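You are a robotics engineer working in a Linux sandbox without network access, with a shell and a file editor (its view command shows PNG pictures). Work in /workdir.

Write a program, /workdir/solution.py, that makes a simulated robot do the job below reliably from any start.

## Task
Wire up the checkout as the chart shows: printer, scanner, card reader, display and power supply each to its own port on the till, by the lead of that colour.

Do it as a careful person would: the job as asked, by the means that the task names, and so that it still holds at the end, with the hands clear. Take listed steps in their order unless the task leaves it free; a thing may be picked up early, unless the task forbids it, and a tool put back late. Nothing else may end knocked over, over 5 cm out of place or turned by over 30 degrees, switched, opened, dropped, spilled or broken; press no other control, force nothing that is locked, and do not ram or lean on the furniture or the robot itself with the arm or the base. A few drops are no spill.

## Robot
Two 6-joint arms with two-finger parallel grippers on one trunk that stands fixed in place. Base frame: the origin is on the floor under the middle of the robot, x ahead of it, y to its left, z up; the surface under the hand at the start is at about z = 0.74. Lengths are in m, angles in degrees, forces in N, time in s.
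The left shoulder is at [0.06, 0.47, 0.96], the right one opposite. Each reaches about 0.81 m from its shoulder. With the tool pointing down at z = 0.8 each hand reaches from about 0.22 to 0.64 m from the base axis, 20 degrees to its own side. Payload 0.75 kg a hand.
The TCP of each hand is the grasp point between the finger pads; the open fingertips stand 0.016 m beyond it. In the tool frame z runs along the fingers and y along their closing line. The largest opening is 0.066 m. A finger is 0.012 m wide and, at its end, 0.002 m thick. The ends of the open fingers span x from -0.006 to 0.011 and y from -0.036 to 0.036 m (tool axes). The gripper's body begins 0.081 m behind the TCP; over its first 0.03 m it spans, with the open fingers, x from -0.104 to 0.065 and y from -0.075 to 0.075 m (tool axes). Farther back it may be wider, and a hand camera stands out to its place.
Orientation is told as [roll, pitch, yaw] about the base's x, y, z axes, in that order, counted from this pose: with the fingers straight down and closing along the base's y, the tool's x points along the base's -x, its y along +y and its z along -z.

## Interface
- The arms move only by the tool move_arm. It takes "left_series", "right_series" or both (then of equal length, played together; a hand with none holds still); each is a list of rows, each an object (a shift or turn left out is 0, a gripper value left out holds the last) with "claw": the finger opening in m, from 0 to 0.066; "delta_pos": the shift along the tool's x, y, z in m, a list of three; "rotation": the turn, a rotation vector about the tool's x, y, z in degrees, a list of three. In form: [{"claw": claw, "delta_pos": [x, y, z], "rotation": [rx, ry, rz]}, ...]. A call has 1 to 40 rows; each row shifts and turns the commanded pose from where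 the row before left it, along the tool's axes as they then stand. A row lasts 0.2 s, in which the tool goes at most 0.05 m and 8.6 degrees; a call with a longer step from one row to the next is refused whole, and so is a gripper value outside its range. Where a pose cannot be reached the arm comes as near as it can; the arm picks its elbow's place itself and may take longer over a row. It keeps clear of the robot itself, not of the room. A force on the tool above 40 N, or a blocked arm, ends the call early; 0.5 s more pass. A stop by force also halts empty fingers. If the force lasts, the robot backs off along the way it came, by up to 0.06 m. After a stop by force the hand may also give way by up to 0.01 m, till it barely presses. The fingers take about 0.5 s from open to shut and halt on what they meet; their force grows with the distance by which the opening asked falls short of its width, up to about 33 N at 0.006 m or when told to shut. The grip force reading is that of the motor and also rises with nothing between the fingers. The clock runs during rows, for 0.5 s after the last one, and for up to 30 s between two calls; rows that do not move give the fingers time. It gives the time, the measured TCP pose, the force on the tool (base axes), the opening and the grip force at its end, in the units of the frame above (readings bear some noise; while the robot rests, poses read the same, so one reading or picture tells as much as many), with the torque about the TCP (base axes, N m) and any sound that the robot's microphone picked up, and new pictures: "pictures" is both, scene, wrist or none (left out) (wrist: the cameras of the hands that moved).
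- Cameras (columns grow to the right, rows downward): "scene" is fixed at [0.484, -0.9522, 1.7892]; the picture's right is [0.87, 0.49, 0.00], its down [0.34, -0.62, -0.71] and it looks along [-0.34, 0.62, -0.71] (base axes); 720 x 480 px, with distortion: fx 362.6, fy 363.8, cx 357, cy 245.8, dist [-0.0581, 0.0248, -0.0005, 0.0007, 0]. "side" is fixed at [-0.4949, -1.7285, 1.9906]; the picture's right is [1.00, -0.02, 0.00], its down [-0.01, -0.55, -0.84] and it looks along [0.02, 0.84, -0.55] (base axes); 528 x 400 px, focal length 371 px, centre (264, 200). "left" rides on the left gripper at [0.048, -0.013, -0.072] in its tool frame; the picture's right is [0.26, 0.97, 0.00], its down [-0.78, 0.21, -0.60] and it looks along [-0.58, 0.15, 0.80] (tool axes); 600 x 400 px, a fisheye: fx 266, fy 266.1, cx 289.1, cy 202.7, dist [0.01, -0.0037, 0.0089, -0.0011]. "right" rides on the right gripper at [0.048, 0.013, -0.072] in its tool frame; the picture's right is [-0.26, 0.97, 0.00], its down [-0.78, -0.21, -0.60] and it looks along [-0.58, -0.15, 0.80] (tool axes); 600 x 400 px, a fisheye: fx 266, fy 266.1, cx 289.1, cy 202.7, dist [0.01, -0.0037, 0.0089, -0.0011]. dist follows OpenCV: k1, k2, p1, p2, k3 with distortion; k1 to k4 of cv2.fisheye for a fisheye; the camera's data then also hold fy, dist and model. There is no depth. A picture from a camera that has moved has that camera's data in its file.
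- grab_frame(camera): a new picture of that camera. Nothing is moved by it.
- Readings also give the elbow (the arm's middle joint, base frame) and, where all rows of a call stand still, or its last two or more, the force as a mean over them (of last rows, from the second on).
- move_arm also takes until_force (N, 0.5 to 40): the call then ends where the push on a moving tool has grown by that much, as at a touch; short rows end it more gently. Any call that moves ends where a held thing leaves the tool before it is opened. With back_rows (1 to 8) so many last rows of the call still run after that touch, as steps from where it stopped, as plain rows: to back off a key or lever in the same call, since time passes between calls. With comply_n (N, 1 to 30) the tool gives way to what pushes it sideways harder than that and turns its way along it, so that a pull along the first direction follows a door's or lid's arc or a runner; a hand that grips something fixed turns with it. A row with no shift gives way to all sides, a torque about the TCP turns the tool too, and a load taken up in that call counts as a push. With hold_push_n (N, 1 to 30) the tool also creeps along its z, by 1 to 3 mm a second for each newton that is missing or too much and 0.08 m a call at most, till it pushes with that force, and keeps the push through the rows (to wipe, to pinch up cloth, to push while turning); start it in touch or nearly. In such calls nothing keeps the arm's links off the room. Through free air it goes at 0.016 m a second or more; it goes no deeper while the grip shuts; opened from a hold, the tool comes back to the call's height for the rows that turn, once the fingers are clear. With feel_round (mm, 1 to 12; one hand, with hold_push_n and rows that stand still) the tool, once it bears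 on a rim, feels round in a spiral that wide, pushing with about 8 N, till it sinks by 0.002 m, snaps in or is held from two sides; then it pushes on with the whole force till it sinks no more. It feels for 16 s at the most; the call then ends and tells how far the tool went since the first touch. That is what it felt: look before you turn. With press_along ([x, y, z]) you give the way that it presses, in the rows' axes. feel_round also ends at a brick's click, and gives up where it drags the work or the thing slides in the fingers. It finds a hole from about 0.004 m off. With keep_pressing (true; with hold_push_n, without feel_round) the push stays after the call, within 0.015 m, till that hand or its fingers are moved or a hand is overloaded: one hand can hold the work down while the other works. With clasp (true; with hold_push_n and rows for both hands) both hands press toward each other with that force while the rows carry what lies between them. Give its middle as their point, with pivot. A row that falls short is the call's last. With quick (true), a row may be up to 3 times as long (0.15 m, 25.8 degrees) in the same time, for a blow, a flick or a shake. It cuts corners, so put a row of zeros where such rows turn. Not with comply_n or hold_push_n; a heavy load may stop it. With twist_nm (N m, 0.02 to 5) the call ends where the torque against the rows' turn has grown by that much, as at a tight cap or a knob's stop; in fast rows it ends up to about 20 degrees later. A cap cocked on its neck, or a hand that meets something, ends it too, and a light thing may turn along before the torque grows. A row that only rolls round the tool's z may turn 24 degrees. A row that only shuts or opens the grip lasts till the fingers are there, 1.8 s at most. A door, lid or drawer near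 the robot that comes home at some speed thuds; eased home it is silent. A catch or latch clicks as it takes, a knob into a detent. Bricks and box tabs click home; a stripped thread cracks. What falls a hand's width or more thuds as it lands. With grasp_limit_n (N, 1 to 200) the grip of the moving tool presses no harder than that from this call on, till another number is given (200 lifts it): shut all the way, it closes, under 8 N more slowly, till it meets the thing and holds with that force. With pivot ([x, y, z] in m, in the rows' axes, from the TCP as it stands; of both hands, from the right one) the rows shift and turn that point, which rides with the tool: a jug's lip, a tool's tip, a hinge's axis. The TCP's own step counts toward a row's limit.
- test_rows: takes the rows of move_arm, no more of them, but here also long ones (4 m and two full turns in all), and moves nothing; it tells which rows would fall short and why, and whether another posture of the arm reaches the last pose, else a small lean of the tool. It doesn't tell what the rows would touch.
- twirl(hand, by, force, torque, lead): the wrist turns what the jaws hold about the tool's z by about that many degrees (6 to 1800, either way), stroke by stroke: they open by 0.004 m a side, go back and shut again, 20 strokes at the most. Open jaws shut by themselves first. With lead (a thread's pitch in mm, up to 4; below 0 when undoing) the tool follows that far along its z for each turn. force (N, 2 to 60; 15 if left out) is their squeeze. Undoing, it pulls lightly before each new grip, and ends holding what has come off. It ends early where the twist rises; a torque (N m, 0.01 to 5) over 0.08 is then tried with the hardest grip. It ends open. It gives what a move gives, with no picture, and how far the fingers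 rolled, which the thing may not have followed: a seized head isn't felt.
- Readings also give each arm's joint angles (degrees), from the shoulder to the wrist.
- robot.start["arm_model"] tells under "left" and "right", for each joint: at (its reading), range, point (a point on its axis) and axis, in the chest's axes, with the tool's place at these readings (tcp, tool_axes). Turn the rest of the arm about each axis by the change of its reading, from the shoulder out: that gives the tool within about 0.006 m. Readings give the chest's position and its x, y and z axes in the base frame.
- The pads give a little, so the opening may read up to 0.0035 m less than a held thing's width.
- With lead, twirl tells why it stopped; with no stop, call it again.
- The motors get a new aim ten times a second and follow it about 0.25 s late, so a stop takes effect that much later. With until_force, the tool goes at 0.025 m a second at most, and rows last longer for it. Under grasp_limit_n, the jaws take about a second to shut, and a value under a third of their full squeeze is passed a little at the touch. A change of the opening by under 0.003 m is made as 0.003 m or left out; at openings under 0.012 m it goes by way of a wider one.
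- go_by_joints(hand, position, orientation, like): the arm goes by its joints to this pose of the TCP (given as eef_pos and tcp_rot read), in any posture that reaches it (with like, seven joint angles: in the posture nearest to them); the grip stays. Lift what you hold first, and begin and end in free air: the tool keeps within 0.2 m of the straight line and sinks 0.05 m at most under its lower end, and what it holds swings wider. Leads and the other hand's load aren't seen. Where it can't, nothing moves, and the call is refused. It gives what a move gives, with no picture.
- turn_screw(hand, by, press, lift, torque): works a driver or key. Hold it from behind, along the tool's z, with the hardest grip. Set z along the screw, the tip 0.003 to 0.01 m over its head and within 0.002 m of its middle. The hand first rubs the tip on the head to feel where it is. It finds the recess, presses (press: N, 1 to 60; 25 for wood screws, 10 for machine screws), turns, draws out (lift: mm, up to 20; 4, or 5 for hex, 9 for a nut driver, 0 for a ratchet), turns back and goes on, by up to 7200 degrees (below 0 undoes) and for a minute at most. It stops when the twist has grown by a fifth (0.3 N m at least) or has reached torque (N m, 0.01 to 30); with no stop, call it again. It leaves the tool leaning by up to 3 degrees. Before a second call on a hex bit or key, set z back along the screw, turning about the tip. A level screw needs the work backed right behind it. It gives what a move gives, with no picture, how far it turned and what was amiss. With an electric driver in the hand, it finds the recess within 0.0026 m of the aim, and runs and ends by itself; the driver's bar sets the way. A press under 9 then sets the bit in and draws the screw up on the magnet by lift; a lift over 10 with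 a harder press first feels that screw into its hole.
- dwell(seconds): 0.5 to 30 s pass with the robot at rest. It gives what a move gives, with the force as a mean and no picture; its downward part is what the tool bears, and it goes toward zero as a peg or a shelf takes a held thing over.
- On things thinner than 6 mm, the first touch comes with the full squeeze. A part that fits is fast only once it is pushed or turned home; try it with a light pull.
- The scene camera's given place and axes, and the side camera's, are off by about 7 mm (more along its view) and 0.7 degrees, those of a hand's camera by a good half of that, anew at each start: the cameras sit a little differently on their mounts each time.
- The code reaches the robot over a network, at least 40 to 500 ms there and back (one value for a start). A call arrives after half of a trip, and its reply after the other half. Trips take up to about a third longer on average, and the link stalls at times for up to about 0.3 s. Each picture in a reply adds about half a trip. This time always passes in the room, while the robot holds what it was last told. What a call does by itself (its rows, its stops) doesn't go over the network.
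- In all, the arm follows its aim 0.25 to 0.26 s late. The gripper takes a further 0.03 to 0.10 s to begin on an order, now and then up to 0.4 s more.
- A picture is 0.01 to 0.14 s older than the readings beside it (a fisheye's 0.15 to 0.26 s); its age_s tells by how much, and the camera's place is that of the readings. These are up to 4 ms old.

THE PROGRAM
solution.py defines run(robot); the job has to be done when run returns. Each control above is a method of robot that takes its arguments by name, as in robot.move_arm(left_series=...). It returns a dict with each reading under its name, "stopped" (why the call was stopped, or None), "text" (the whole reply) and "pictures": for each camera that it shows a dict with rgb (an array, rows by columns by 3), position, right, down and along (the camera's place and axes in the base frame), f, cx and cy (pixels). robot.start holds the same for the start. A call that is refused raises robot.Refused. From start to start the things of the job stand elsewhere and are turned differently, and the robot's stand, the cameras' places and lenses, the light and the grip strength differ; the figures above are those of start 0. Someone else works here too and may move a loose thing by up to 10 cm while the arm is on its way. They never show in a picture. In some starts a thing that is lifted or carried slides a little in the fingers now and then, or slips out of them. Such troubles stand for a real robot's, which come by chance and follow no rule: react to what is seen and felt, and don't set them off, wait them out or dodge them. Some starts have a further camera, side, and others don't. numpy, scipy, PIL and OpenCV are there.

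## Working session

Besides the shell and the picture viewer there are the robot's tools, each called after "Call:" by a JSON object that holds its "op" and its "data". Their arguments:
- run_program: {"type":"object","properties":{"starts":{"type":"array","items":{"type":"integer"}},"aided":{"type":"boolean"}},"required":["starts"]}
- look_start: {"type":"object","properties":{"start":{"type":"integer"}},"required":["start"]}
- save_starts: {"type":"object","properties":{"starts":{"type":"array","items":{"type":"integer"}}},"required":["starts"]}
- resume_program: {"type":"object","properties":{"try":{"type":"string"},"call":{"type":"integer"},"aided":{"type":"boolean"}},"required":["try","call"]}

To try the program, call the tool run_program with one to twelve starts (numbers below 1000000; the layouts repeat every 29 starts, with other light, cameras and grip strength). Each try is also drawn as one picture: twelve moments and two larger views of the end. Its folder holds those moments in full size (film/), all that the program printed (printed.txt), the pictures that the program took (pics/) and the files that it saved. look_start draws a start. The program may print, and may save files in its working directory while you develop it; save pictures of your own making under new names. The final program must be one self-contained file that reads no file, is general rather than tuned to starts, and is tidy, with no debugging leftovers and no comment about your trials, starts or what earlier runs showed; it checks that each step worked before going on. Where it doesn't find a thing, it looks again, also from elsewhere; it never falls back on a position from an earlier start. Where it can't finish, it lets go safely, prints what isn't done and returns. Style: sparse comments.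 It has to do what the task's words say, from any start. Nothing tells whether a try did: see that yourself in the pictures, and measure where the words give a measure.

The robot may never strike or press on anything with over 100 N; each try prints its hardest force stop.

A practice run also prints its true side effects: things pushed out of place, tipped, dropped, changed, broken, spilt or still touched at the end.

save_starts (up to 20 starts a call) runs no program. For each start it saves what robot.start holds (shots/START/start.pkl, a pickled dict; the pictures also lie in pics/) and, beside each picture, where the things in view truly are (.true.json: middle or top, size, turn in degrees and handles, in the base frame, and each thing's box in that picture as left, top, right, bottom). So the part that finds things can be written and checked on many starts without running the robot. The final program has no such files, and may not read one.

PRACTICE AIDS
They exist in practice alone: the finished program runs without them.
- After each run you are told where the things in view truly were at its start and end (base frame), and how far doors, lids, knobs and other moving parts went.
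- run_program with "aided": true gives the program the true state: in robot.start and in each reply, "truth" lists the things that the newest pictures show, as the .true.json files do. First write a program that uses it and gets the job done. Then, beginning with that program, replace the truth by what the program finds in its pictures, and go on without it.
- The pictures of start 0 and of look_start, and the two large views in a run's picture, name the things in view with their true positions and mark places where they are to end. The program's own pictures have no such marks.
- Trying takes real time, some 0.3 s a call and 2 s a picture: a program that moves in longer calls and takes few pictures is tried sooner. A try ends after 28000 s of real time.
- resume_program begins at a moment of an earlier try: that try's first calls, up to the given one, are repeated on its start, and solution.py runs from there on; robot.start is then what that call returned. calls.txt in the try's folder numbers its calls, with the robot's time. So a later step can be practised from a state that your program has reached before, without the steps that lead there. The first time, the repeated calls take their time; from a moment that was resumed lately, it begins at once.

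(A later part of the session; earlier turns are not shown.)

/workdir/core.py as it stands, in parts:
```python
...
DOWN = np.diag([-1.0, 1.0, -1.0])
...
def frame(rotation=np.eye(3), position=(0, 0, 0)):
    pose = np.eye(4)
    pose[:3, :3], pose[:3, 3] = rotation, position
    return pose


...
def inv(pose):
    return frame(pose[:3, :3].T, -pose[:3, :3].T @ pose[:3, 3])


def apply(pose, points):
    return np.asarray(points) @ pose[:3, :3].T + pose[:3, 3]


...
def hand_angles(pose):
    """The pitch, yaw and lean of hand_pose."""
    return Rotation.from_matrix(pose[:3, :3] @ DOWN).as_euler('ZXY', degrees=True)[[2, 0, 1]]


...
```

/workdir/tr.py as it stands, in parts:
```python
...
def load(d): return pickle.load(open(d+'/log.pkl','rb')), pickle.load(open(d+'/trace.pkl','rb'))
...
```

View /workdir/v/a.png

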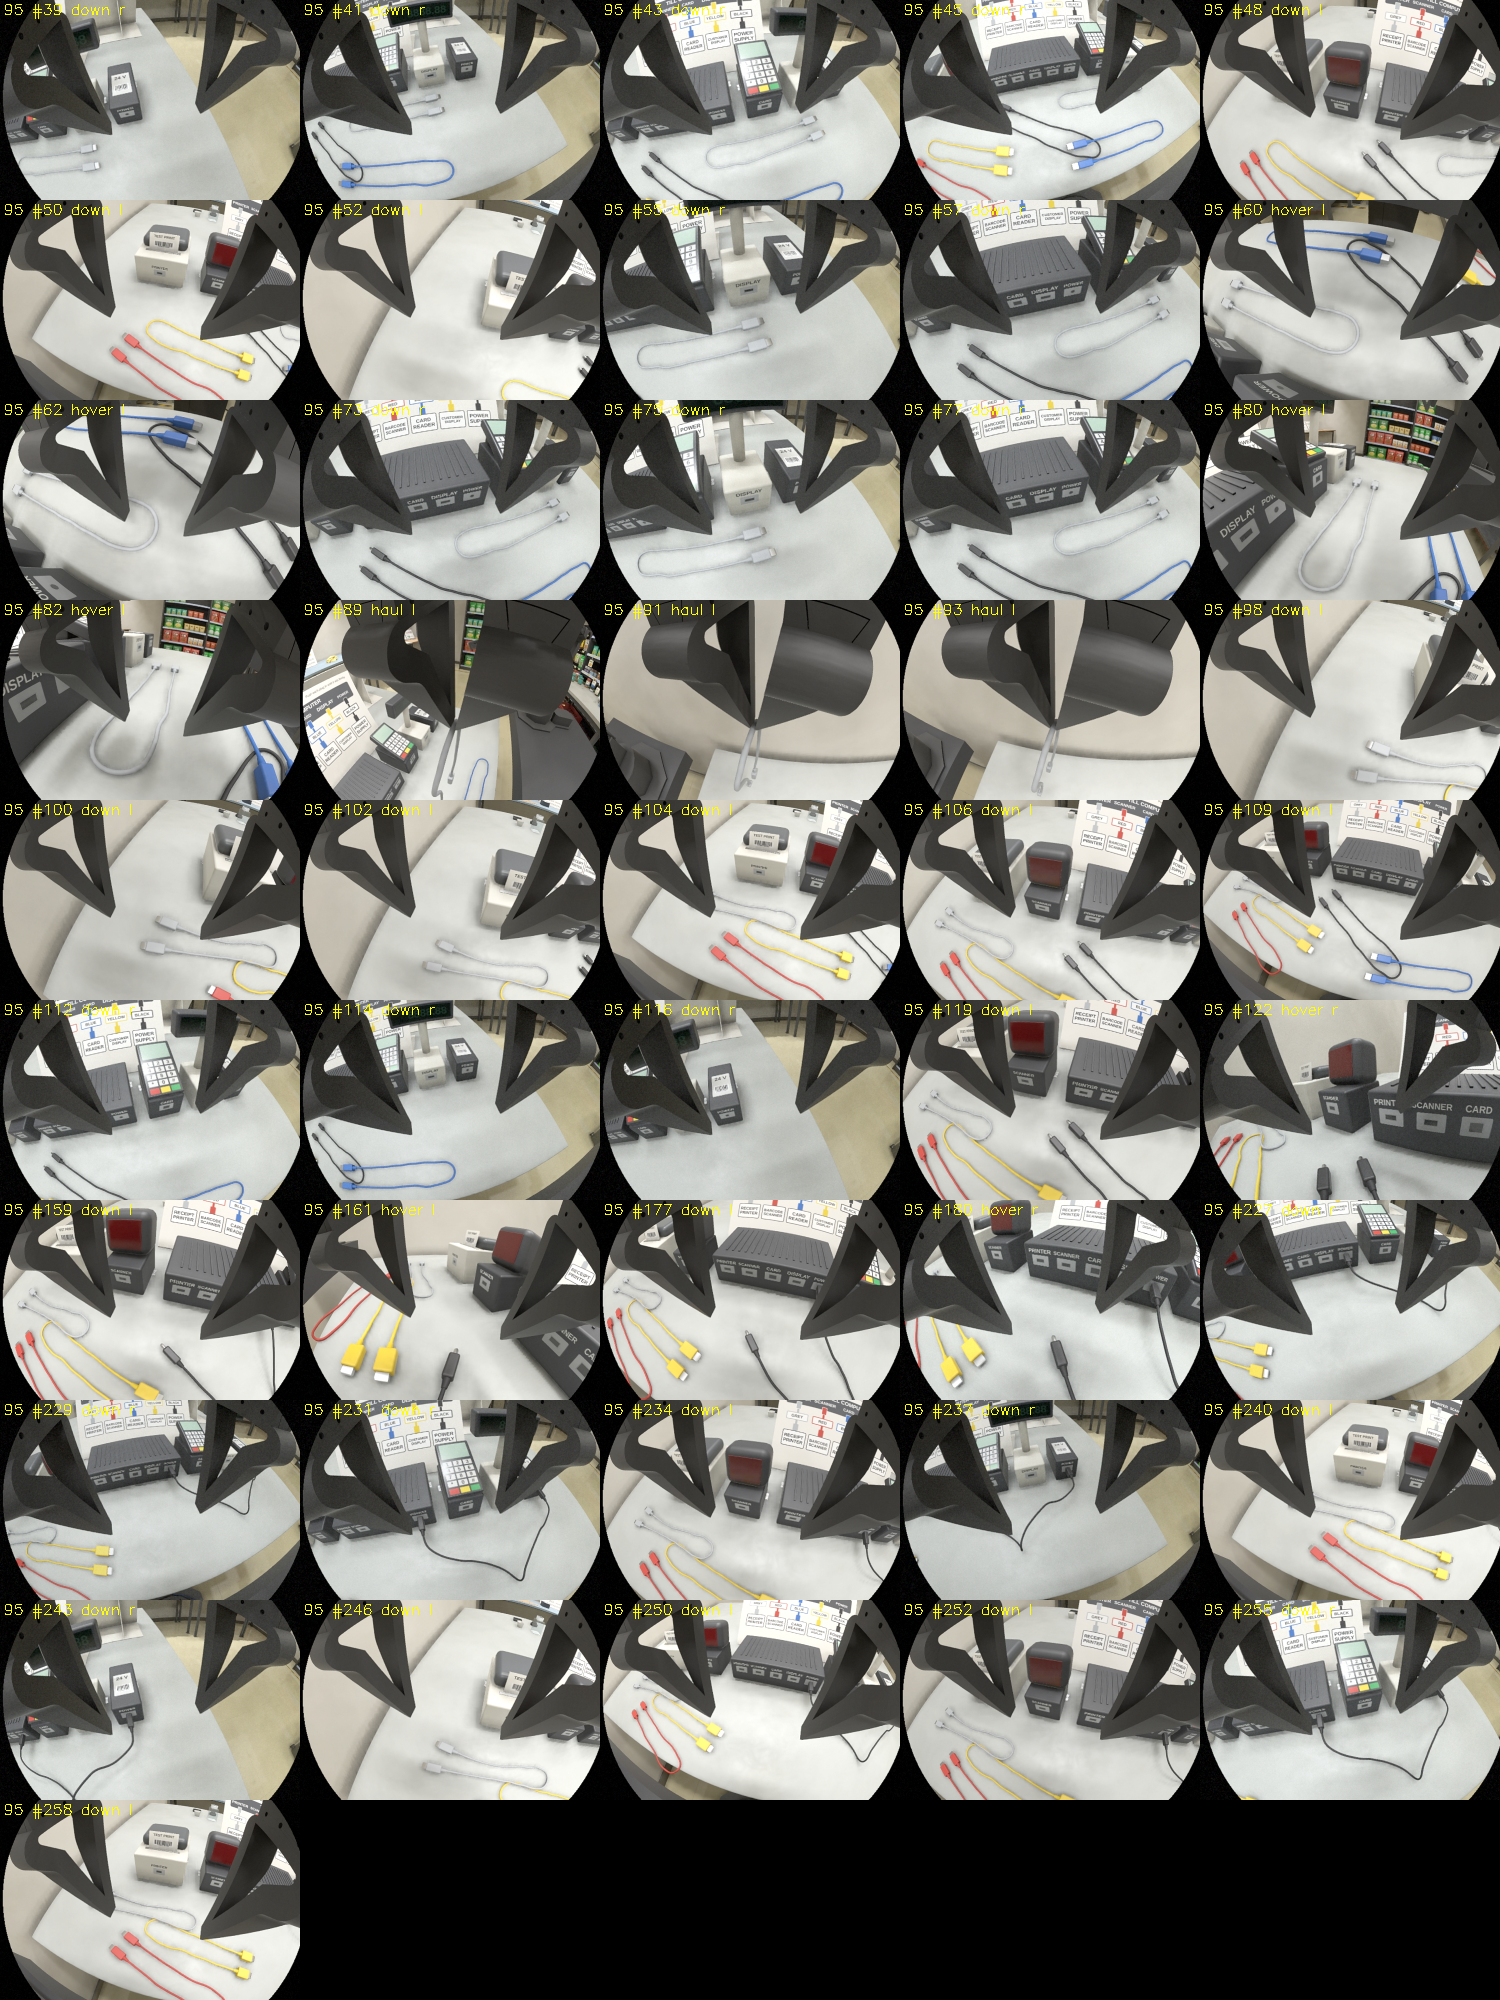

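```bash
cd /workdir && cat > tt.py <<'E'
import pickle,sys,numpy as np
from core import *
np.set_printoptions(precision=0,suppress=True,linewidth=200)
d,a,b,col=sys.argv[1:5]
L=pickle.load(open(d+'/log.pkl','rb')); T=pickle.load(open(d+'/trace.pkl','rb'))
row=[t for t in T if t[0]=='cal'][0][1]; tags={t[3]:t[1] for t in T if t[0]=='view'}
for i in range(int(a),int(b)+1):
    o=L[i][2]; tr=o.get('truth')
    if tr and o.get('pictures'):
        s=' '.join(f"{t['name'][0]}{t['name'].split()[1][0]}{apply(inv(row),t['centre'])*1000}" for t in tr if t['name'].split()[0] in col.split(',') )
        print(i,tags.get(i,''),round(o['time_s']),s, o.get('heard') or '')
    elif o.get('heard') or o.get('stopped'): print(i,round(o['time_s']),o.get('heard'),str(o.get('stopped'))[:100])
E
python tt.py runs/018_start95 112 230 blue,black; ls runs/018_start95/film
```

```text
112 down 221 bl[-210. -188.    6.] bp[-226.  -50.    9.] bp[-184.  -52.   10.] bl[-152.   -7.    6.] bp[-89. 114.   9.] bp[-56.  91.   9.] 
114 down 225 bl[-210. -188.    6.] bp[-226.  -50.    9.] bp[-184.  -52.   10.] bl[-152.   -7.    6.] bp[-89. 114.   9.] bp[-56.  91.   9.] 
116 down 228 bl[-210. -188.    6.] bp[-226.  -50.    9.] bp[-184.  -52.   10.] bl[-152.   -7.    6.] bp[-89. 114.   9.] bp[-56.  91.   9.] 
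119 down 234 bl[-210. -188.    6.] bp[-226.  -50.    9.] bp[-184.  -52.   10.] bl[-152.   -7.    6.] bp[-89. 114.   9.] bp[-56.  91.   9.] 
122 hover 242 bl[-210. -188.    6.] bp[-226.  -50.    9.] bp[-184.  -52.   10.] bl[-152.   -7.    6.] bp[-89. 114.   9.] bp[-56.  91.   9.] 
124 close 245 bl[-210. -188.    6.] bp[-226.  -50.    9.] bp[-184.  -52.   10.] bl[-152.   -7.    6.] bp[-89. 114.   9.] bp[-56.  91.   9.] 
132 hand 257 bl[-298. -159.  -11.] bp[-261.  -35.    9.] bp[-194.  -59.   10.] bl[-208.  -63.   11.] bp[-101.   84.    9.] bp[-115.  -91.   43.] 
133 259 thud None
134 row 260 bl[-339. -146. -674.] bp[-246. -246. -729.] bp[-501. -250. -684.] bl[-188.  -55.   11.] bp[-102.   84.    9.] bp[-53. -88.  41.] thud, thud
140 hand 267 bl[-339. -146. -674.] bp[-246. -246. -729.] bp[-501. -250. -684.] bl[-178.  -60.   11.] bp[-102.   84.    9.] bp[-35. -87.  41.] 
152 280 snap None
156 seat 284 bl[-339. -146. -674.] bp[-246. -246. -729.] bp[-501. -250. -684.] bl[-164.  -65.   12.] bp[-102.   84.    9.] bp[-15. -87.  43.] 
159 down 291 bl[-339. -146. -674.] bp[-246. -246. -729.] bp[-501. -250. -684.] bl[-164.  -65.   12.] bp[-102.   84.    9.] bp[-15. -87.  43.] 
161 hover 296 bl[-339. -146. -674.] bp[-246. -246. -729.] bp[-501. -250. -684.] bl[-164.  -65.   12.] bp[-102.   84.    9.] bp[-15. -87.  43.] 
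163 close 299 bl[-339. -146. -674.] bp[-246. -246. -729.] bp[-501. -250. -684.] bl[-164.  -65.   12.] bp[-102.   84.    9.] bp[-15. -87.  43.] 
177 down 319 bl[-339. -146. -674.] bp[-246. -247. -729.] bp[-501. -250. -684.] bl[-165. -116.   12.] bp[-119.    9.    9.] bp[-15. -87.  43.] 
180 hover 328 bl[-339. -146. -674.] bp[-246. -247. -729.] bp[-501. -250. -684.] bl[-165. -116.   12.] bp[-119.    9.    9.] bp[-15. -87.  43.] 
182 close 331 bl[-339. -146. -674.] bp[-246. -247. -729.] bp[-501. -250. -684.] bl[-165. -116.   12.] bp[-119.    9.    9.] bp[-15. -87.  43.] 
198 hand 350 bl[-339. -146. -674.] bp[-246. -247. -729.] bp[-501. -250. -684.] bl[-137. -238.   39.] bp[-113. -383.   46.] bp[-15. -87.  43.] 
201 row 354 bl[-339. -146. -674.] bp[-246. -247. -729.] bp[-501. -250. -684.] bl[-122. -231.   33.] bp[ -52. -383.   44.] bp[-15. -87.  43.] 
207 hand 361 bl[-339. -146. -674.] bp[-246. -247. -729.] bp[-501. -250. -684.] bl[-115. -232.   32.] bp[ -31. -382.   42.] bp[-15. -87.  43.] 
221 376 snap None
225 seat 381 bl[-339. -146. -675.] bp[-246. -247. -730.] bp[-501. -250. -684.] bl[-106. -236.   32.] bp[ -12. -382.   43.] bp[-15. -87.  43.] 
227 down 385 bl[-339. -146. -675.] bp[-246. -247. -730.] bp[-501. -250. -684.] bl[-106. -236.   32.] bp[ -12. -382.   43.] bp[-15. -87.  43.] 
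229 down 388 bl[-339. -146. -675.] bp[-246. -247. -730.] bp[-501. -250. -684.] bl[-106. -236.   32.] bp[ -12. -382.   43.] bp[-15. -87.  43.] 
00_0s.png
01_48s.png
02_98s.png
03_141s.png
04_224s.png
05_348s.png
06_536s.png
07_699s.png
08_862s.png
09_1011s.png
10_1244s.png
11_1470s.png
```

```bash
cd /workdir && python tr.py vgc runs/018_start99:0:900; echo; python tr.py vaepwh runs/018_start99:432:540; python tt.py runs/018_start99 425 700 yellow | cut -c1-150
```

```text
===== runs/018_start99 [444.2  -8.6 738.4] [] 
#60 tug0 r12,0 0.7 (-29,-185,-169)->[-51.4 -32.7]-169 g[ 0.5  1.1 -3.9] 
#88 haul0 l-24,0 1.0 (-32,-29,-12)->[-215.  260.]159 g[-1.8 -0.7 -3.2] force 
#131 6 r-25,0 1.0 (-75,50,73) c0.69 >r-25,0 1.0 (-74,51,73) g[-0.6 -0.6 -0.9] OK 
#174 9 r-10,0 0.7 (-111,28,83) c0.78 >r-10,0 0.7 (-110,28,82) g[ 1.5  0.1 -0.1] OK 
#222 7 r-40,9,a-5 -0.2 (-219,-83,112) c0.82 >r-25,13,a-8 -0.4 (-220,-79,112) REL c0.72 g[ 0.3 -0.7 -2. ]C ('back',) 
#246 7 r-25,0 0.4 (-99,-50,91) c0.82 >r-25,0 0.3 (-99,-45,91) g[-0.5  0.7 -0.1]C ('back',) OK 
#299 rel4 r12,14,a-8 -1.0 (-233,-102,88)->[-120.   -90.7]90 c0.73 >r-12,20,a-8 -0.7 (-234,-102,90) c0.63 g[ 1.9 -0.4 -8.3]C o-15.0 grip 
#316 rel4 r0,14,a-8 -0.7 (-235,-101,91)->[-120.   -93.8]90 c0.73 >r-25,23,a-5 -0.2 (-236,-100,92) DIR c0.72 g[ -1.6   2.4 -11.5]C o-15.0 grip 
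#333 tug4 r0,10 0.8 (-215,-246,106)->[-157.9 -146.4]60 g[ 0.1 -0.7 -3.7] 
#361 rel4 r-12,15 -0.5 (-206,-29,119r-89)->[-115.7  -65.5]30 c0.75 >r-12,10 -0.5 (-208,-27,119r-87) g[-0.4 -0.2 -0.7] o-2.9 ('back',) 
#381 4 r-20,0 1.0 (-93,-48,36) c0.83 >r-20,0 0.9 (-92,-49,35) g[ 0.6 -1.4  0. ] ('back',) OK 
#432 5 l-30,-10 0.2 (-189,72,-84) c0.79 >l-35,-10 0.2 (-188,71,-84) g[-0.4 -0.6 -0.7] x#471 slipped x#504 o-21.4 grip 
#540 rel5 r-25,7,a-8 -0.4 (-1,-31,11)->[-129.2   24.7]30 moved 
#564 rel5 r-25,7,a-8 -0.4 (-1,-31,11)->[-129.2   24.7]30 moved 
#590 haul5 l-12,0,T 1.5 (-236,-24,-5)->[-195. -120.]-104 g[-0.7  0.2 -2. ] o-3.3 force 
#644 5 r-25,10,a-5 0.4 (-1,-32,8) moved noreach noreach noreach noreach noreach noreach 

===== runs/018_start99 [444.2  -8.6 738.4] [] >l-35,-10 0.2 (-188,71,-84) H14 A[ 0.1 -0.3 -0.2]109/112 a-19.9,1.0,-1.9 a-16.8,0.9,-2.6 a-12.4,-1.6,-1.2 a-9.3,0.3,-0.9 H17 A[0.  0.4 0.1]101/102 a-5.2,1.2,-0.1 a-4.0,0.1,-0.3 e-2.0,-0.9,-1.0 e0.2,-1.0,-0.8 e0.1,-1.8,-1.1 p0.2,-1.2,-3.6(2,0,0|4) p0.2,-0.9,-3.0(4,0,0|13) p0.3,-0.8,-3.6(6,0,0|8) p0.3,-0.9,-3.6(9,0,0|10) p0.5,-0.8,-2.6(12,0,2|17) p1.3,-1.5,0.3(14,-3,4|18) x#471 w-3.7,2.7,-9.3 H16 A[ 0.1 -0.2 -0. ]116/119 a-19.6,1.5,-3.8 a-17.2,0.2,-2.8 a-12.1,1.0,-0.4 a-10.8,-0.3,-0.7 H19 A[0.  0.1 0.1]107/108 a-5.5,-1.3,-0.0 a-4.1,-0.5,-0.1 e-0.8,2.1,-1.0 e-0.1,1.4,-1.3 e0.5,-0.7,-0.9 p0.5,-0.7,-0.9(2,0,0|8) p1.0,-0.5,-1.0(4,0,0|10) p1.5,-0.6,-1.0(6,0,0|15) p2.3,-0.4,-1.1(9,0,0|12) p2.3,-0.4,-1.2(12,0,1|15) p2.3,-0.4,-1.2(14,-3,1|15) p2.5,-0.6,-1.2(16,-6,2|19) p2.6,-0.7,-1.7(18,-9,3|19) p2.5,-0.7,-1.7(19,-13,4|25) p2.7,-0.9,-1.0(21,-16,4|34) p2.7,-1.0,-1.1(24,-15,5|29) p2.9,-1.0,-1.1(26,-14,5|31) slipped x#504 w16.0,-2.2,8.1 w6.1,-7.7,5.6 w-22.8,-19.4,-3.4 o-21.4 grip 
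#540 rel5 r-25,7,a-8 -0.4 (-1,-31,11)->[-129.2   24.7]30 425 766 snap None
429 seat 771 yl[-224.  218.    4.] yp[-229.   81.    7.] yp[-189.   86.    7.] 
431 down 775 yl[-224.  218.    4.] yp[-229.   81.    7.] yp[-189.   86.    7.] 
434 hover 786 yl[-224.  218.    4.] yp[-229.   81.    7.] yp[-189.   86.    7.] 
436 close 789 yl[-224.  218.    4.] yp[-229.   81.    7.] yp[-189.   86.    7.] 
449 hand 808 yl[-196.   63.   12.] yp[-272.  -31.    7.] yp[-112.  -45.   38.] 
451 812 thud None
452 row 812 yl[-238.  -18.  -48.] yp[-317.  -29. -250.] yp[-50. -47.  41.] 
458 hand 820 yl[-220.  -19.  -42.] yp[-272.  -13. -242.] yp[-33. -46.  40.] 
471 stuck 837 yl[-217.  -23.  -36.] yp[-275.  -19. -234.] yp[-24. -48.  41.] 
475 hand 842 yl[-269.  -22.  -82.] yp[-291.  -25. -309.] yp[-117.  -47.   43.] 
478 row 847 yl[-230.  -36.  -52.] yp[-273.  -37. -259.] yp[-50. -47.  42.] 
484 hand 855 yl[-222.  -39.  -44.] yp[-271.  -42. -246.] yp[-34. -46.  41.] 
502 878 None stopped in row 2 (left hand): the held thing left the tool; the commanded pose is now the measured o
504 stuck 881 yl[-214.  -43.  -34.] yp[-276.  -46. -230.] yp[-18. -47.  43.] 
516 down 898 yl[-214.  -42.  -38.] yp[-275.  -47. -230.] yp[-21. -47.  37.] 
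519 down 907 yl[-214.  -42.  -38.] yp[-275.  -47. -230.] yp[-21. -47.  37.] 
521 down 912 yl[-214.  -42.  -38.] yp[-275.  -47. -230.] yp[-21. -47.  37.] 
523 down 916 yl[-214.  -42.  -38.] yp[-275.  -47. -230.] yp[-21. -47.  37.] 
526 down 924 yl[-214.  -42.  -38.] yp[-275.  -47. -230.] yp[-21. -47.  37.] 
530 down 931 yl[-214.  -42.  -38.] yp[-275.  -47. -230.] yp[-21. -47.  37.] 
533 down 937 yl[-214.  -42.  -38.] yp[-275.  -47. -230.] yp[-21. -47.  37.] 
536 down 943 yl[-214.  -42.  -38.] yp[-275.  -47. -230.] yp[-21. -47.  37.] 
539 down 948 yl[-214.  -42.  -38.] yp[-275.  -47. -230.] yp[-21. -47.  37.] 
542 hover 955 yl[-214.  -42.  -38.] yp[-275.  -47. -230.] yp[-21. -47.  37.] 
546 down 962 yl[-214.  -42.  -38.] yp[-275.  -47. -230.] yp[-21. -47.  37.] 
548 down 966 yl[-214.  -42.  -38.] yp[-275.  -47. -230.] yp[-21. -47.  37.] 
550 down 971 yl[-214.  -42.  -38.] yp[-275.  -47. -230.] yp[-21. -47.  37.] 
553 down 978 yl[-214.  -42.  -38.] yp[-275.  -47. -230.] yp[-21. -47.  37.] 
556 down 985 yl[-214.  -42.  -38.] yp[-275.  -47. -230.] yp[-21. -47.  37.] 
558 down 989 yl[-214.  -42.  -38.] yp[-275.  -47. -230.] yp[-21. -47.  37.] 
561 down 994 yl[-214.  -42.  -38.] yp[-275.  -47. -230.] yp[-21. -47.  37.] 
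563 down 998 yl[-214.  -42.  -38.] yp[-275.  -47. -230.] yp[-21. -47.  37.] 
566 hover 1006 yl[-214.  -42.  -38.] yp[-275.  -47. -230.] yp[-21. -47.  37.] 
570 down 1012 yl[-214.  -42.  -38.] yp[-275.  -47. -230.] yp[-21. -47.  37.] 
572 down 1017 yl[-214.  -42.  -38.] yp[-275.  -47. -230.] yp[-21. -47.  37.] 
574 down 1021 yl[-214.  -42.  -38.] yp[-275.  -47. -230.] yp[-21. -47.  37.] 
577 down 1029 yl[-214.  -42.  -38.] yp[-275.  -47. -230.] yp[-21. -47.  37.] 
580 down 1036 yl[-214.  -42.  -38.] yp[-275.  -47. -230.] yp[-21. -47.  37.] 
582 down 1040 yl[-214.  -42.  -38.] yp[-275.  -47. -230.] yp[-21. -47.  37.] 
585 down 1045 yl[-214.  -42.  -38.] yp[-275.  -47. -230.] yp[-21. -47.  37.] 
587 down 1049 yl[-214.  -42.  -38.] yp[-275.  -47. -230.] yp[-21. -47.  37.] 
589 down 1056 yl[-214.  -42.  -38.] yp[-275.  -47. -230.] yp[-21. -47.  37.] 
591 hover 1066 yl[-214.  -42.  -38.] yp[-275.  -47. -230.] yp[-21. -47.  37.] 
593 hover 1069 yl[-214.  -42.  -38.] yp[-275.  -47. -230.] yp[-21. -47.  37.] 
606 1087 None stopped in row 2 (left hand): the force on the tool passed its limit at 40 N (the readings are from 
620 down 1114 yl[-284.   -9. -223.] yp[-279.  -14. -470.] yp[-273.  -15.   18.] 
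623 down 1122 yl[-283.   -9. -223.] yp[-279.  -14. -470.] yp[-273.  -15.   18.] 
625 down 1126 yl[-283.   -9. -223.] yp[-279.  -14. -470.] yp[-273.  -15.   18.] 
628 down 1134 yl[-283.   -9. -223.] yp[-279.  -14. -470.] yp[-273.  -15.   18.] 
631 down 1141 yl[-283.   -9. -223.] yp[-279.  -14. -470.] yp[-273.  -15.   18.] 
634 down 1147 yl[-283.   -9. -223.] yp[-279.  -14. -470.] yp[-273.  -15.   18.] 
637 down 1153 yl[-283.   -9. -223.] yp[-279.  -14. -470.] yp[-273.  -15.   18.] 
640 down 1159 yl[-283.   -9. -223.] yp[-279.  -14. -470.] yp[-273.  -15.   18.] 
643 down 1164 yl[-283.   -9. -223.] yp[-279.  -14. -470.] yp[-273.  -15.   18.] 
645 hover 1169 yl[-283.   -9. -223.] yp[-279.  -14. -470.] yp[-273.  -15.   18.] 
649 down 1176 yl[-283.   -9. -223.] yp[-279.  -14. -470.] yp[-273.  -15.   18.] 
651 down 1179 yl[-283.   -9. -223.] yp[-279.  -14. -470.] yp[-273.  -15.   18.] 
653 down 1184 yl[-283.   -9. -223.] yp[-279.  -14. -470.] yp[-273.  -15.   18.] 
656 down 1191 yl[-283.   -9. -223.] yp[-279.  -14. -470.] yp[-273.  -15.   18.] 
659 down 1197 yl[-283.   -9. -223.] yp[-279.  -14. -470.] yp[-273.  -15.   18.] 
661 down 1201 yl[-283.   -9. -223.] yp[-279.  -14. -470.] yp[-273.  -15.   18.] 
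664 down 1207 yl[-283.   -9. -223.] yp[-279.  -14. -470.] yp[-273.  -15.   18.] 
666 down 1211 yl[-283.   -9. -223.] yp[-279.  -14. -470.] yp[-273.  -15.   18.] 
672 down 1222 yl[-283.   -9. -223.] yp[-279.  -14. -470.] yp[-273.  -15.   18.] 
674 down 1225 yl[-283.   -9. -223.] yp[-279.  -14. -470.] yp[-273.  -15.   18.] 
676 down 1230 yl[-283.   -9. -223.] yp[-279.  -14. -470.] yp[-273.  -15.   18.] 
679 down 1237 yl[-283.   -9. -223.] yp[-279.  -14. -470.] yp[-273.  -15.   18.] 
682 down 1243 yl[-283.   -9. -223.] yp[-279.  -14. -470.] yp[-273.  -15.   18.] 
684 down 1248 yl[-283.   -9. -223.] yp[-279.  -14. -470.] yp[-273.  -15.   18.] 
687 down 1253 yl[-283.   -9. -223.] yp[-279.  -14. -470.] yp[-273.  -15.   18.] 
689 down 1257 yl[-283.   -9. -223.] yp[-279.  -14. -470.] yp[-273.  -15.   18.] 
694 down 1267 yl[-283.   -9. -223.] yp[-279.  -14. -470.] yp[-273.  -15.   18.] 
696 down 1271 yl[-283.   -9. -223.] yp[-279.  -14. -470.] yp[-273.  -15.   18.] 
698 down 1275 yl[-283.   -9. -223.] yp[-279.  -14. -470.] yp[-273.  -15.   18.] 
```

```bash
cd /workdir && cat > fs.py <<'E'
import pickle,sys,glob,numpy as np
from core import *
np.set_printoptions(precision=0,suppress=True,linewidth=200)
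for d in sorted(sum((glob.glob(a) for a in sys.argv[1:]),[])):
    L=pickle.load(open(d+'/log.pkl','rb')); T=pickle.load(open(d+'/trace.pkl','rb'))
    row=[t for t in T if t[0]=='cal'][0][1]
    for i,(n,k,o) in enumerate(L):
        h=str(o.get('heard'))
        if o.get('stopped') or ('thud' in h or 'pop' in h or 'crack' in h):
            name='left' if 'left_series' in k or k.get('hand')=='left' else 'right'
            turn=Rotation.from_euler('xyz',o[name+'_tcp_rot'],degrees=True).as_matrix(); p=inv(row)@frame(turn@DOWN,o[name+'_eef_pos'])
            print(d[-7:],i,n[:4],name[0],len(k.get(name+'_series',[])),'p',p[:3,3]*1000,hand_angles(p),'q',np.array(o[name+'_joint angles']),'F',np.array(o[name+'_wrist_force']),f"o{o[name+'_opening']*1000:.1f}",h,(str(o['stopped']).split('): ')[0][11:18]+' '+str(o['stopped']).split('): ',1)[-1][:50]) if o.get('stopped') else '')
E
python fs.py 'runs/018*'; python tr.py vaepwh runs/018_start103:588:860 | cut -c1-2500;  python tr.py vgc runs/018_start111:560:990
```

```text
tart103 632 move l 2 p [-13.  81.  68.] [-30.   1.  -4.] q [ 55.  38.   0.  90. -39.  38.  86.] F [ 1. -3.  0.] o15.9 None row 2 ( the force on the tool passed its limit at 40 N (th
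tart103 671 move l 2 p [-15.  89.  55.] [-34.   1.  -2.] q [ 56.  39.   0.  93. -49.  38.  96.] F [ 1. -1.  1.] o15.9 None row 2 ( the force on the tool passed its limit at 40 N (th
tart103 705 move l 2 p [-15.  86.  53.] [-34.   1.  -2.] q [ 56.  39.   0.  92. -48.  38.  95.] F [ 0. -0. -0.] o15.9 None row 2 ( the force on the tool passed its limit at 40 N (th
tart103 745 move l 2 p [-15.  86.  56.] [-34.   1.  -3.] q [ 56.  39.   0.  93. -49.  38.  96.] F [-0. -0. -0.] o15.9 None row 2 ( the force on the tool passed its limit at 40 N (th
tart111 658 move l 6 p [-122.  292.   34.] [ -26. -107.   -4.] q [  -7.   21.    0.  131.   30.   47. -138.] F [0. 1. 6.] o21.5 None row 6 ( the force on the tool passed its limit at 41 N (th
tart111 689 move l 6 p [-132.  291.   37.] [ -25. -112.   -7.] q [  -5.   21.    0.  130.   25.   50. -136.] F [-0. -0.  6.] o18.5 None row 5 ( the force on the tool passed its limit at 48 N (th
tart111 801 move l 3 p [-38. 468.  63.] [-2. 52. -1.] q [-21.  21.   0. 116.  -0.  41.  31.] F [-0.  0. -3.] o0.0 None row 3 ( the held thing left the tool; the commanded pose i
start95 133 move r 7 p [-66. -91.  55.] [-38.  -6.   5.] q [ 60.  44.   0.  85. -52.  42. 104.] F [ 1.  2. -2.] o10.9 thud 
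start95 134 move r 1 p [-66. -91.  55.] [-38.  -6.   5.] q [ 60.  44.   0.  85. -52.  42. 104.] F [ 1.  2. -1.] o10.9 thud, thud 
start98 384 move r 2 p [-15. -52.  56.] [-8.  3. -2.] q [46. 58.  0. 47. -7. 71. 45.] F [-7. -8.  4.] o19.8 None row 2 ( the force on the tool passed its limit at 40 N (th
start99 108 go_b l 0 p [-106.  590.  449.] [-11. 154.   1.] q [-18.  -1.   0.  67.  -8. 122. 133.] F [-2. -0. -4.] o65.8 None ft hand the force on the tool passed its limit at 40 N (th
start99 451 move l 4 p [-57. -47.  56.] [-34.   4.  -2.] q [ 68.  59.   0.  51. -37.  61.  89.] F [ 1. -1. -1.] o20.7 thud 
start99 502 move l 2 p [-12. -48.  67.] [-39.   4.  -4.] q [ 65.  62.   0.  45. -40.  61.  86.] F [ 0.  1. -0.] o0.0 None row 2 ( the held thing left the tool; the commanded pose i
start99 606 move l 2 p [-209.   26.  280.] [-15. 175.  -5.] q [  65.   36.    0.   45.   11.  110. -117.] F [ 1. -5. -5.] o1.3 None row 2 ( the force on the tool passed its limit at 40 N (th

===== runs/018_start103 [442.   -3.1 738.1] [] >l-30,10 0.5 (-66,478,24) H13 A[-0.6 -0.2 -0.2]55/57 a-18.5,2.1,-0.3 a-15.1,2.3,-0.4 a-12.5,-0.6,-0.7 a-9.6,0.3,-0.7 H12 A[ 0.  -0.1 -0.2]52/54 a-5.3,-0.6,-0.2 a-4.0,-0.8,-0.4 e-0.3,-0.2,0.1 e0.7,-0.3,0.7 e1.2,-1.0,-0.1 p1.2,-1.0,-0.2(2,0,0|6) p1.4,-0.9,-0.3(4,0,0|6) p1.4,-0.7,-0.3(6,0,0|10) p1.5,-0.5,-0.6(9,0,0|12) p1.8,0.1,-0.7(12,0,0|16) p2.2,0.3,-0.6(15,0,1|20) p2.4,0.0,-0.5(18,0,1|22) p4.5,-0.4,1.2(21,-0,1|22) p10.8,-0.8,4.9(23,-3,-0|22) p21.6,0.3,9.2(25,-4,-4|28) force x#634 w20.1,-0.6,3.5 w12.9,-6.0,2.9 w-3.7,-9.8,-4.1 H9 A[ 0.  -0.1  0.3]50/54 a-18.6,1.7,-2.6 a-16.0,0.8,-2.2 a-12.2,0.8,-1.4 a-9.7,-0.3,-0.9 H6 A[ 0.2  0.2 -0.4]44/48 a-1.7,-1.7,3.2 a-1.9,-2.4,2.3 a-20.7,2.7,-2.7 a-16.8,2.8,-2.6 a-13.1,0.1,-2.5 a-9.5,-0.6,-1.9 a-4.9,-0.6,-0.1 a-3.4,0.9,-0.1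 e-1.4,1.1,-1.0 e0.7,0.8,0.0 e1.9,0.6,-0.3 p5.5,3.7,-0.1(2,0,0|4) p14.9,7.9,2.0(4,0,0|4) p22.6,8.0,1.8(6,0,0|8) p23.9,5.0,0.1(9,0,0|22) p24.1,4.8,0.1(12,-4,-0|25) p24.1,4.6,0.0(15,-5,-1|26) p24.3,4.8,-0.1(18,-5,-1|29) p24.6,5.2,0.0(21,-5,-1|36) force x#673 w23.4,4.0,-1.1 w15.5,-2.0,-3.0 w-1.6,-7.3,-9.3 H6 A[-0.1  0.2  0.3]59/64 a-19.7,1.4,-2.2 a-16.1,1.8,-2.7 a-12.6,1.1,-2.0 a-8.6,0.4,-2.8 H4 A[-0.3 -0.2 -0.1]49/57 a-6.7,-0.6,-1.4 a-3.4,-0.4,-1.2 e-1.2,-0.7,-0.9 e1.3,-0.6,-0.9 e3.0,-0.5,-0.9 p8.2,2.3,-0.3(2,0,0|4) p19.5,7.4,0.7(4,0,0|5) p23.5,3.1,-1.8(6,0,0|11) p24.2,2.0,-2.2(9,0,0|20) p24.5,2.2,-2.1(12,-1,1|26) p24.6,2.0,-2.1(15,-3,1|29) p24.7,2.1,-2.2(18,-4,2|32) p24.9,2.2,-2.0(21,-5,2|36) p25.1,2.4,-1.9(24,-5,3|38) force x#707 w21.5,3.7,-6.9 w13.0,-2.2,-8.1 w-4.4,-6.8,-12.2 H4 A[0.2 0.1 0.4]59/65 a-18.5,1.0,-1.1 a-16.0,1.0,-0.6 a-12.2,0.2,-0.4 a-10.0,0.9,-0.2 H5 A[-0.3 -0.1  0. ]49/54 a-5.9,-0.8,1.3 a-3.3,-0.5,-0.1 a-17.4,0.4,1.1 a-15.0,-0.4,1.2 a-11.4,1.0,0.6 a-8.7,0.0,0.7 a-6.0,0.7,0.7 a-3.6,0.0,1.5 e-0.5,0.1,0.0 e0.7,-0.8,0.4 e2.7,-1.1,0.2 p8.3,1.9,0.8(2,0,0|4) p18.8,7.6,2.4(4,0,0|6) p24.6,5.8,3.0(6,0,0|13) p24.8,3.9,1.7(9,0,0|24) p25.0,3.0,1.4(12,-3,-1|23) p25.2,2.5,1.2(15,-5,-1|30) p25.2,2.2,1.2(18,-5,-1|31) p25.4,2.4,1.1(21,-5,-2|35) p25.5,2.5,0.9(24,-5,-2|37) force x#747 w23.6,1.8,-1.1 w15.5,-4.4,-2.4 w-2.9,-6.6,-11.1 NOTIN 
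#778 2 l-10,0 0.8 (-110,76,-56) >l-15,0 0.9 (-112,80,-51) H19 A[-0.4 -0.  -0.3]41/41 a-20.1,-0.1,-2.3 a-17.1,-0.4,-2.2 a-13.1,0.5,-2.1 a-10.1,-0.4,-0.7 H16 A[-0.3 -0.3 -0.1]41/43 a-2.7,-2.3,2.0 a-2.6,-2.6,1.6 a-19.2,3.2,-2.1 a-15.9,2.3,-1.4 a-13.3,1.2,-0.8 a-10.0,0.1,-0.7 a-6.9,1.9,-0.8 a-3.4,-0.6,-0.9 e-1.9,0.1,-0.3 e0.0,-1.1,-0.1 e0.5,-1.2,-0.1 p0.5,-1.2,-0.3(2,0,0|6) p0.9,-0.9,-0.3(4,0,0|8) p2.6,-0.1,-0.1(6,0,0|9) p4.0,0.3,-0.2(9,0,0|13) p5.3,0.4,-0.2(12,-0,-0|16) p7.6,0.4,-0.3(15,-1,-0|18) p9.8,0.8,-0.3(18,-1,-0|20)! OK 

===== runs/018_start111 [444.4 137.  739.3] [] OK 
#572 haul0 l12,0 1.2 (-194,361,58)->[-55. 480.]-99 g[ 0.7  0.4 -4.4]C o-4.4 grip 
#590 haul0 l12,0 1.3 (-194,363,52)->[-75. 480.]-105 g[ 2.   1.  -2.7] 
#649 0 l-10,0 0.5 (-129,269,-92) c0.40 >l-25,-5 -0.5 (-125,268,-103r-81) REL c0.41 force 
#680 rel0 l-25,1 -0.6 (-138,272,-103r-89)->[-105.8   85.2]-30 c0.50 >l-25,-9 -0.7 (-136,271,-104r88) c0.39 force 
#711 tug0 l0,0 1.4 (-113,360,-109)->[-100.   175.8]-90 g[-0.4  1.4 -4.8]C o-2.5 
#748 haul0 l0,0 1.3 (-77,342,-144)->[-75. 240.]52 g[-0.3 -0.4 -2.6] o-2.2 
#793 rel2 l0,-0,a8 -0.2 (-32,470,56)->[-100.   432.2]90 c0.66 >l0,-3,a8 -0.2 (-33,469,57) g[ 0.5  0.6 -0. ] slipped 
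#809 2 l-10,-10,a5 -0.2 (-31,470,55) c0.74 >l-12,3,T,a8 -0.2 (-33,469,56) REL c0.60 g[-1.4 -1.   0.8]C 
#834 2 l-25,0 0.9 (-103,410,85) c0.66 >l-20,0 0.9 (-104,408,84) g[-0.5  0.1  0.1] OK 
#884 tug0 l0,0 1.5 (-97,102,92)->[-137.9  183.6]60 g[-1.3  0.6 -2.3]C o-3.7 grip 
#900 0 l-10,0,a-5 0.7 (-107,179,100) c0.58 >l-15,0 0.7 (-108,180,95) g[-1.3 -1.  -0.4] OK 
```

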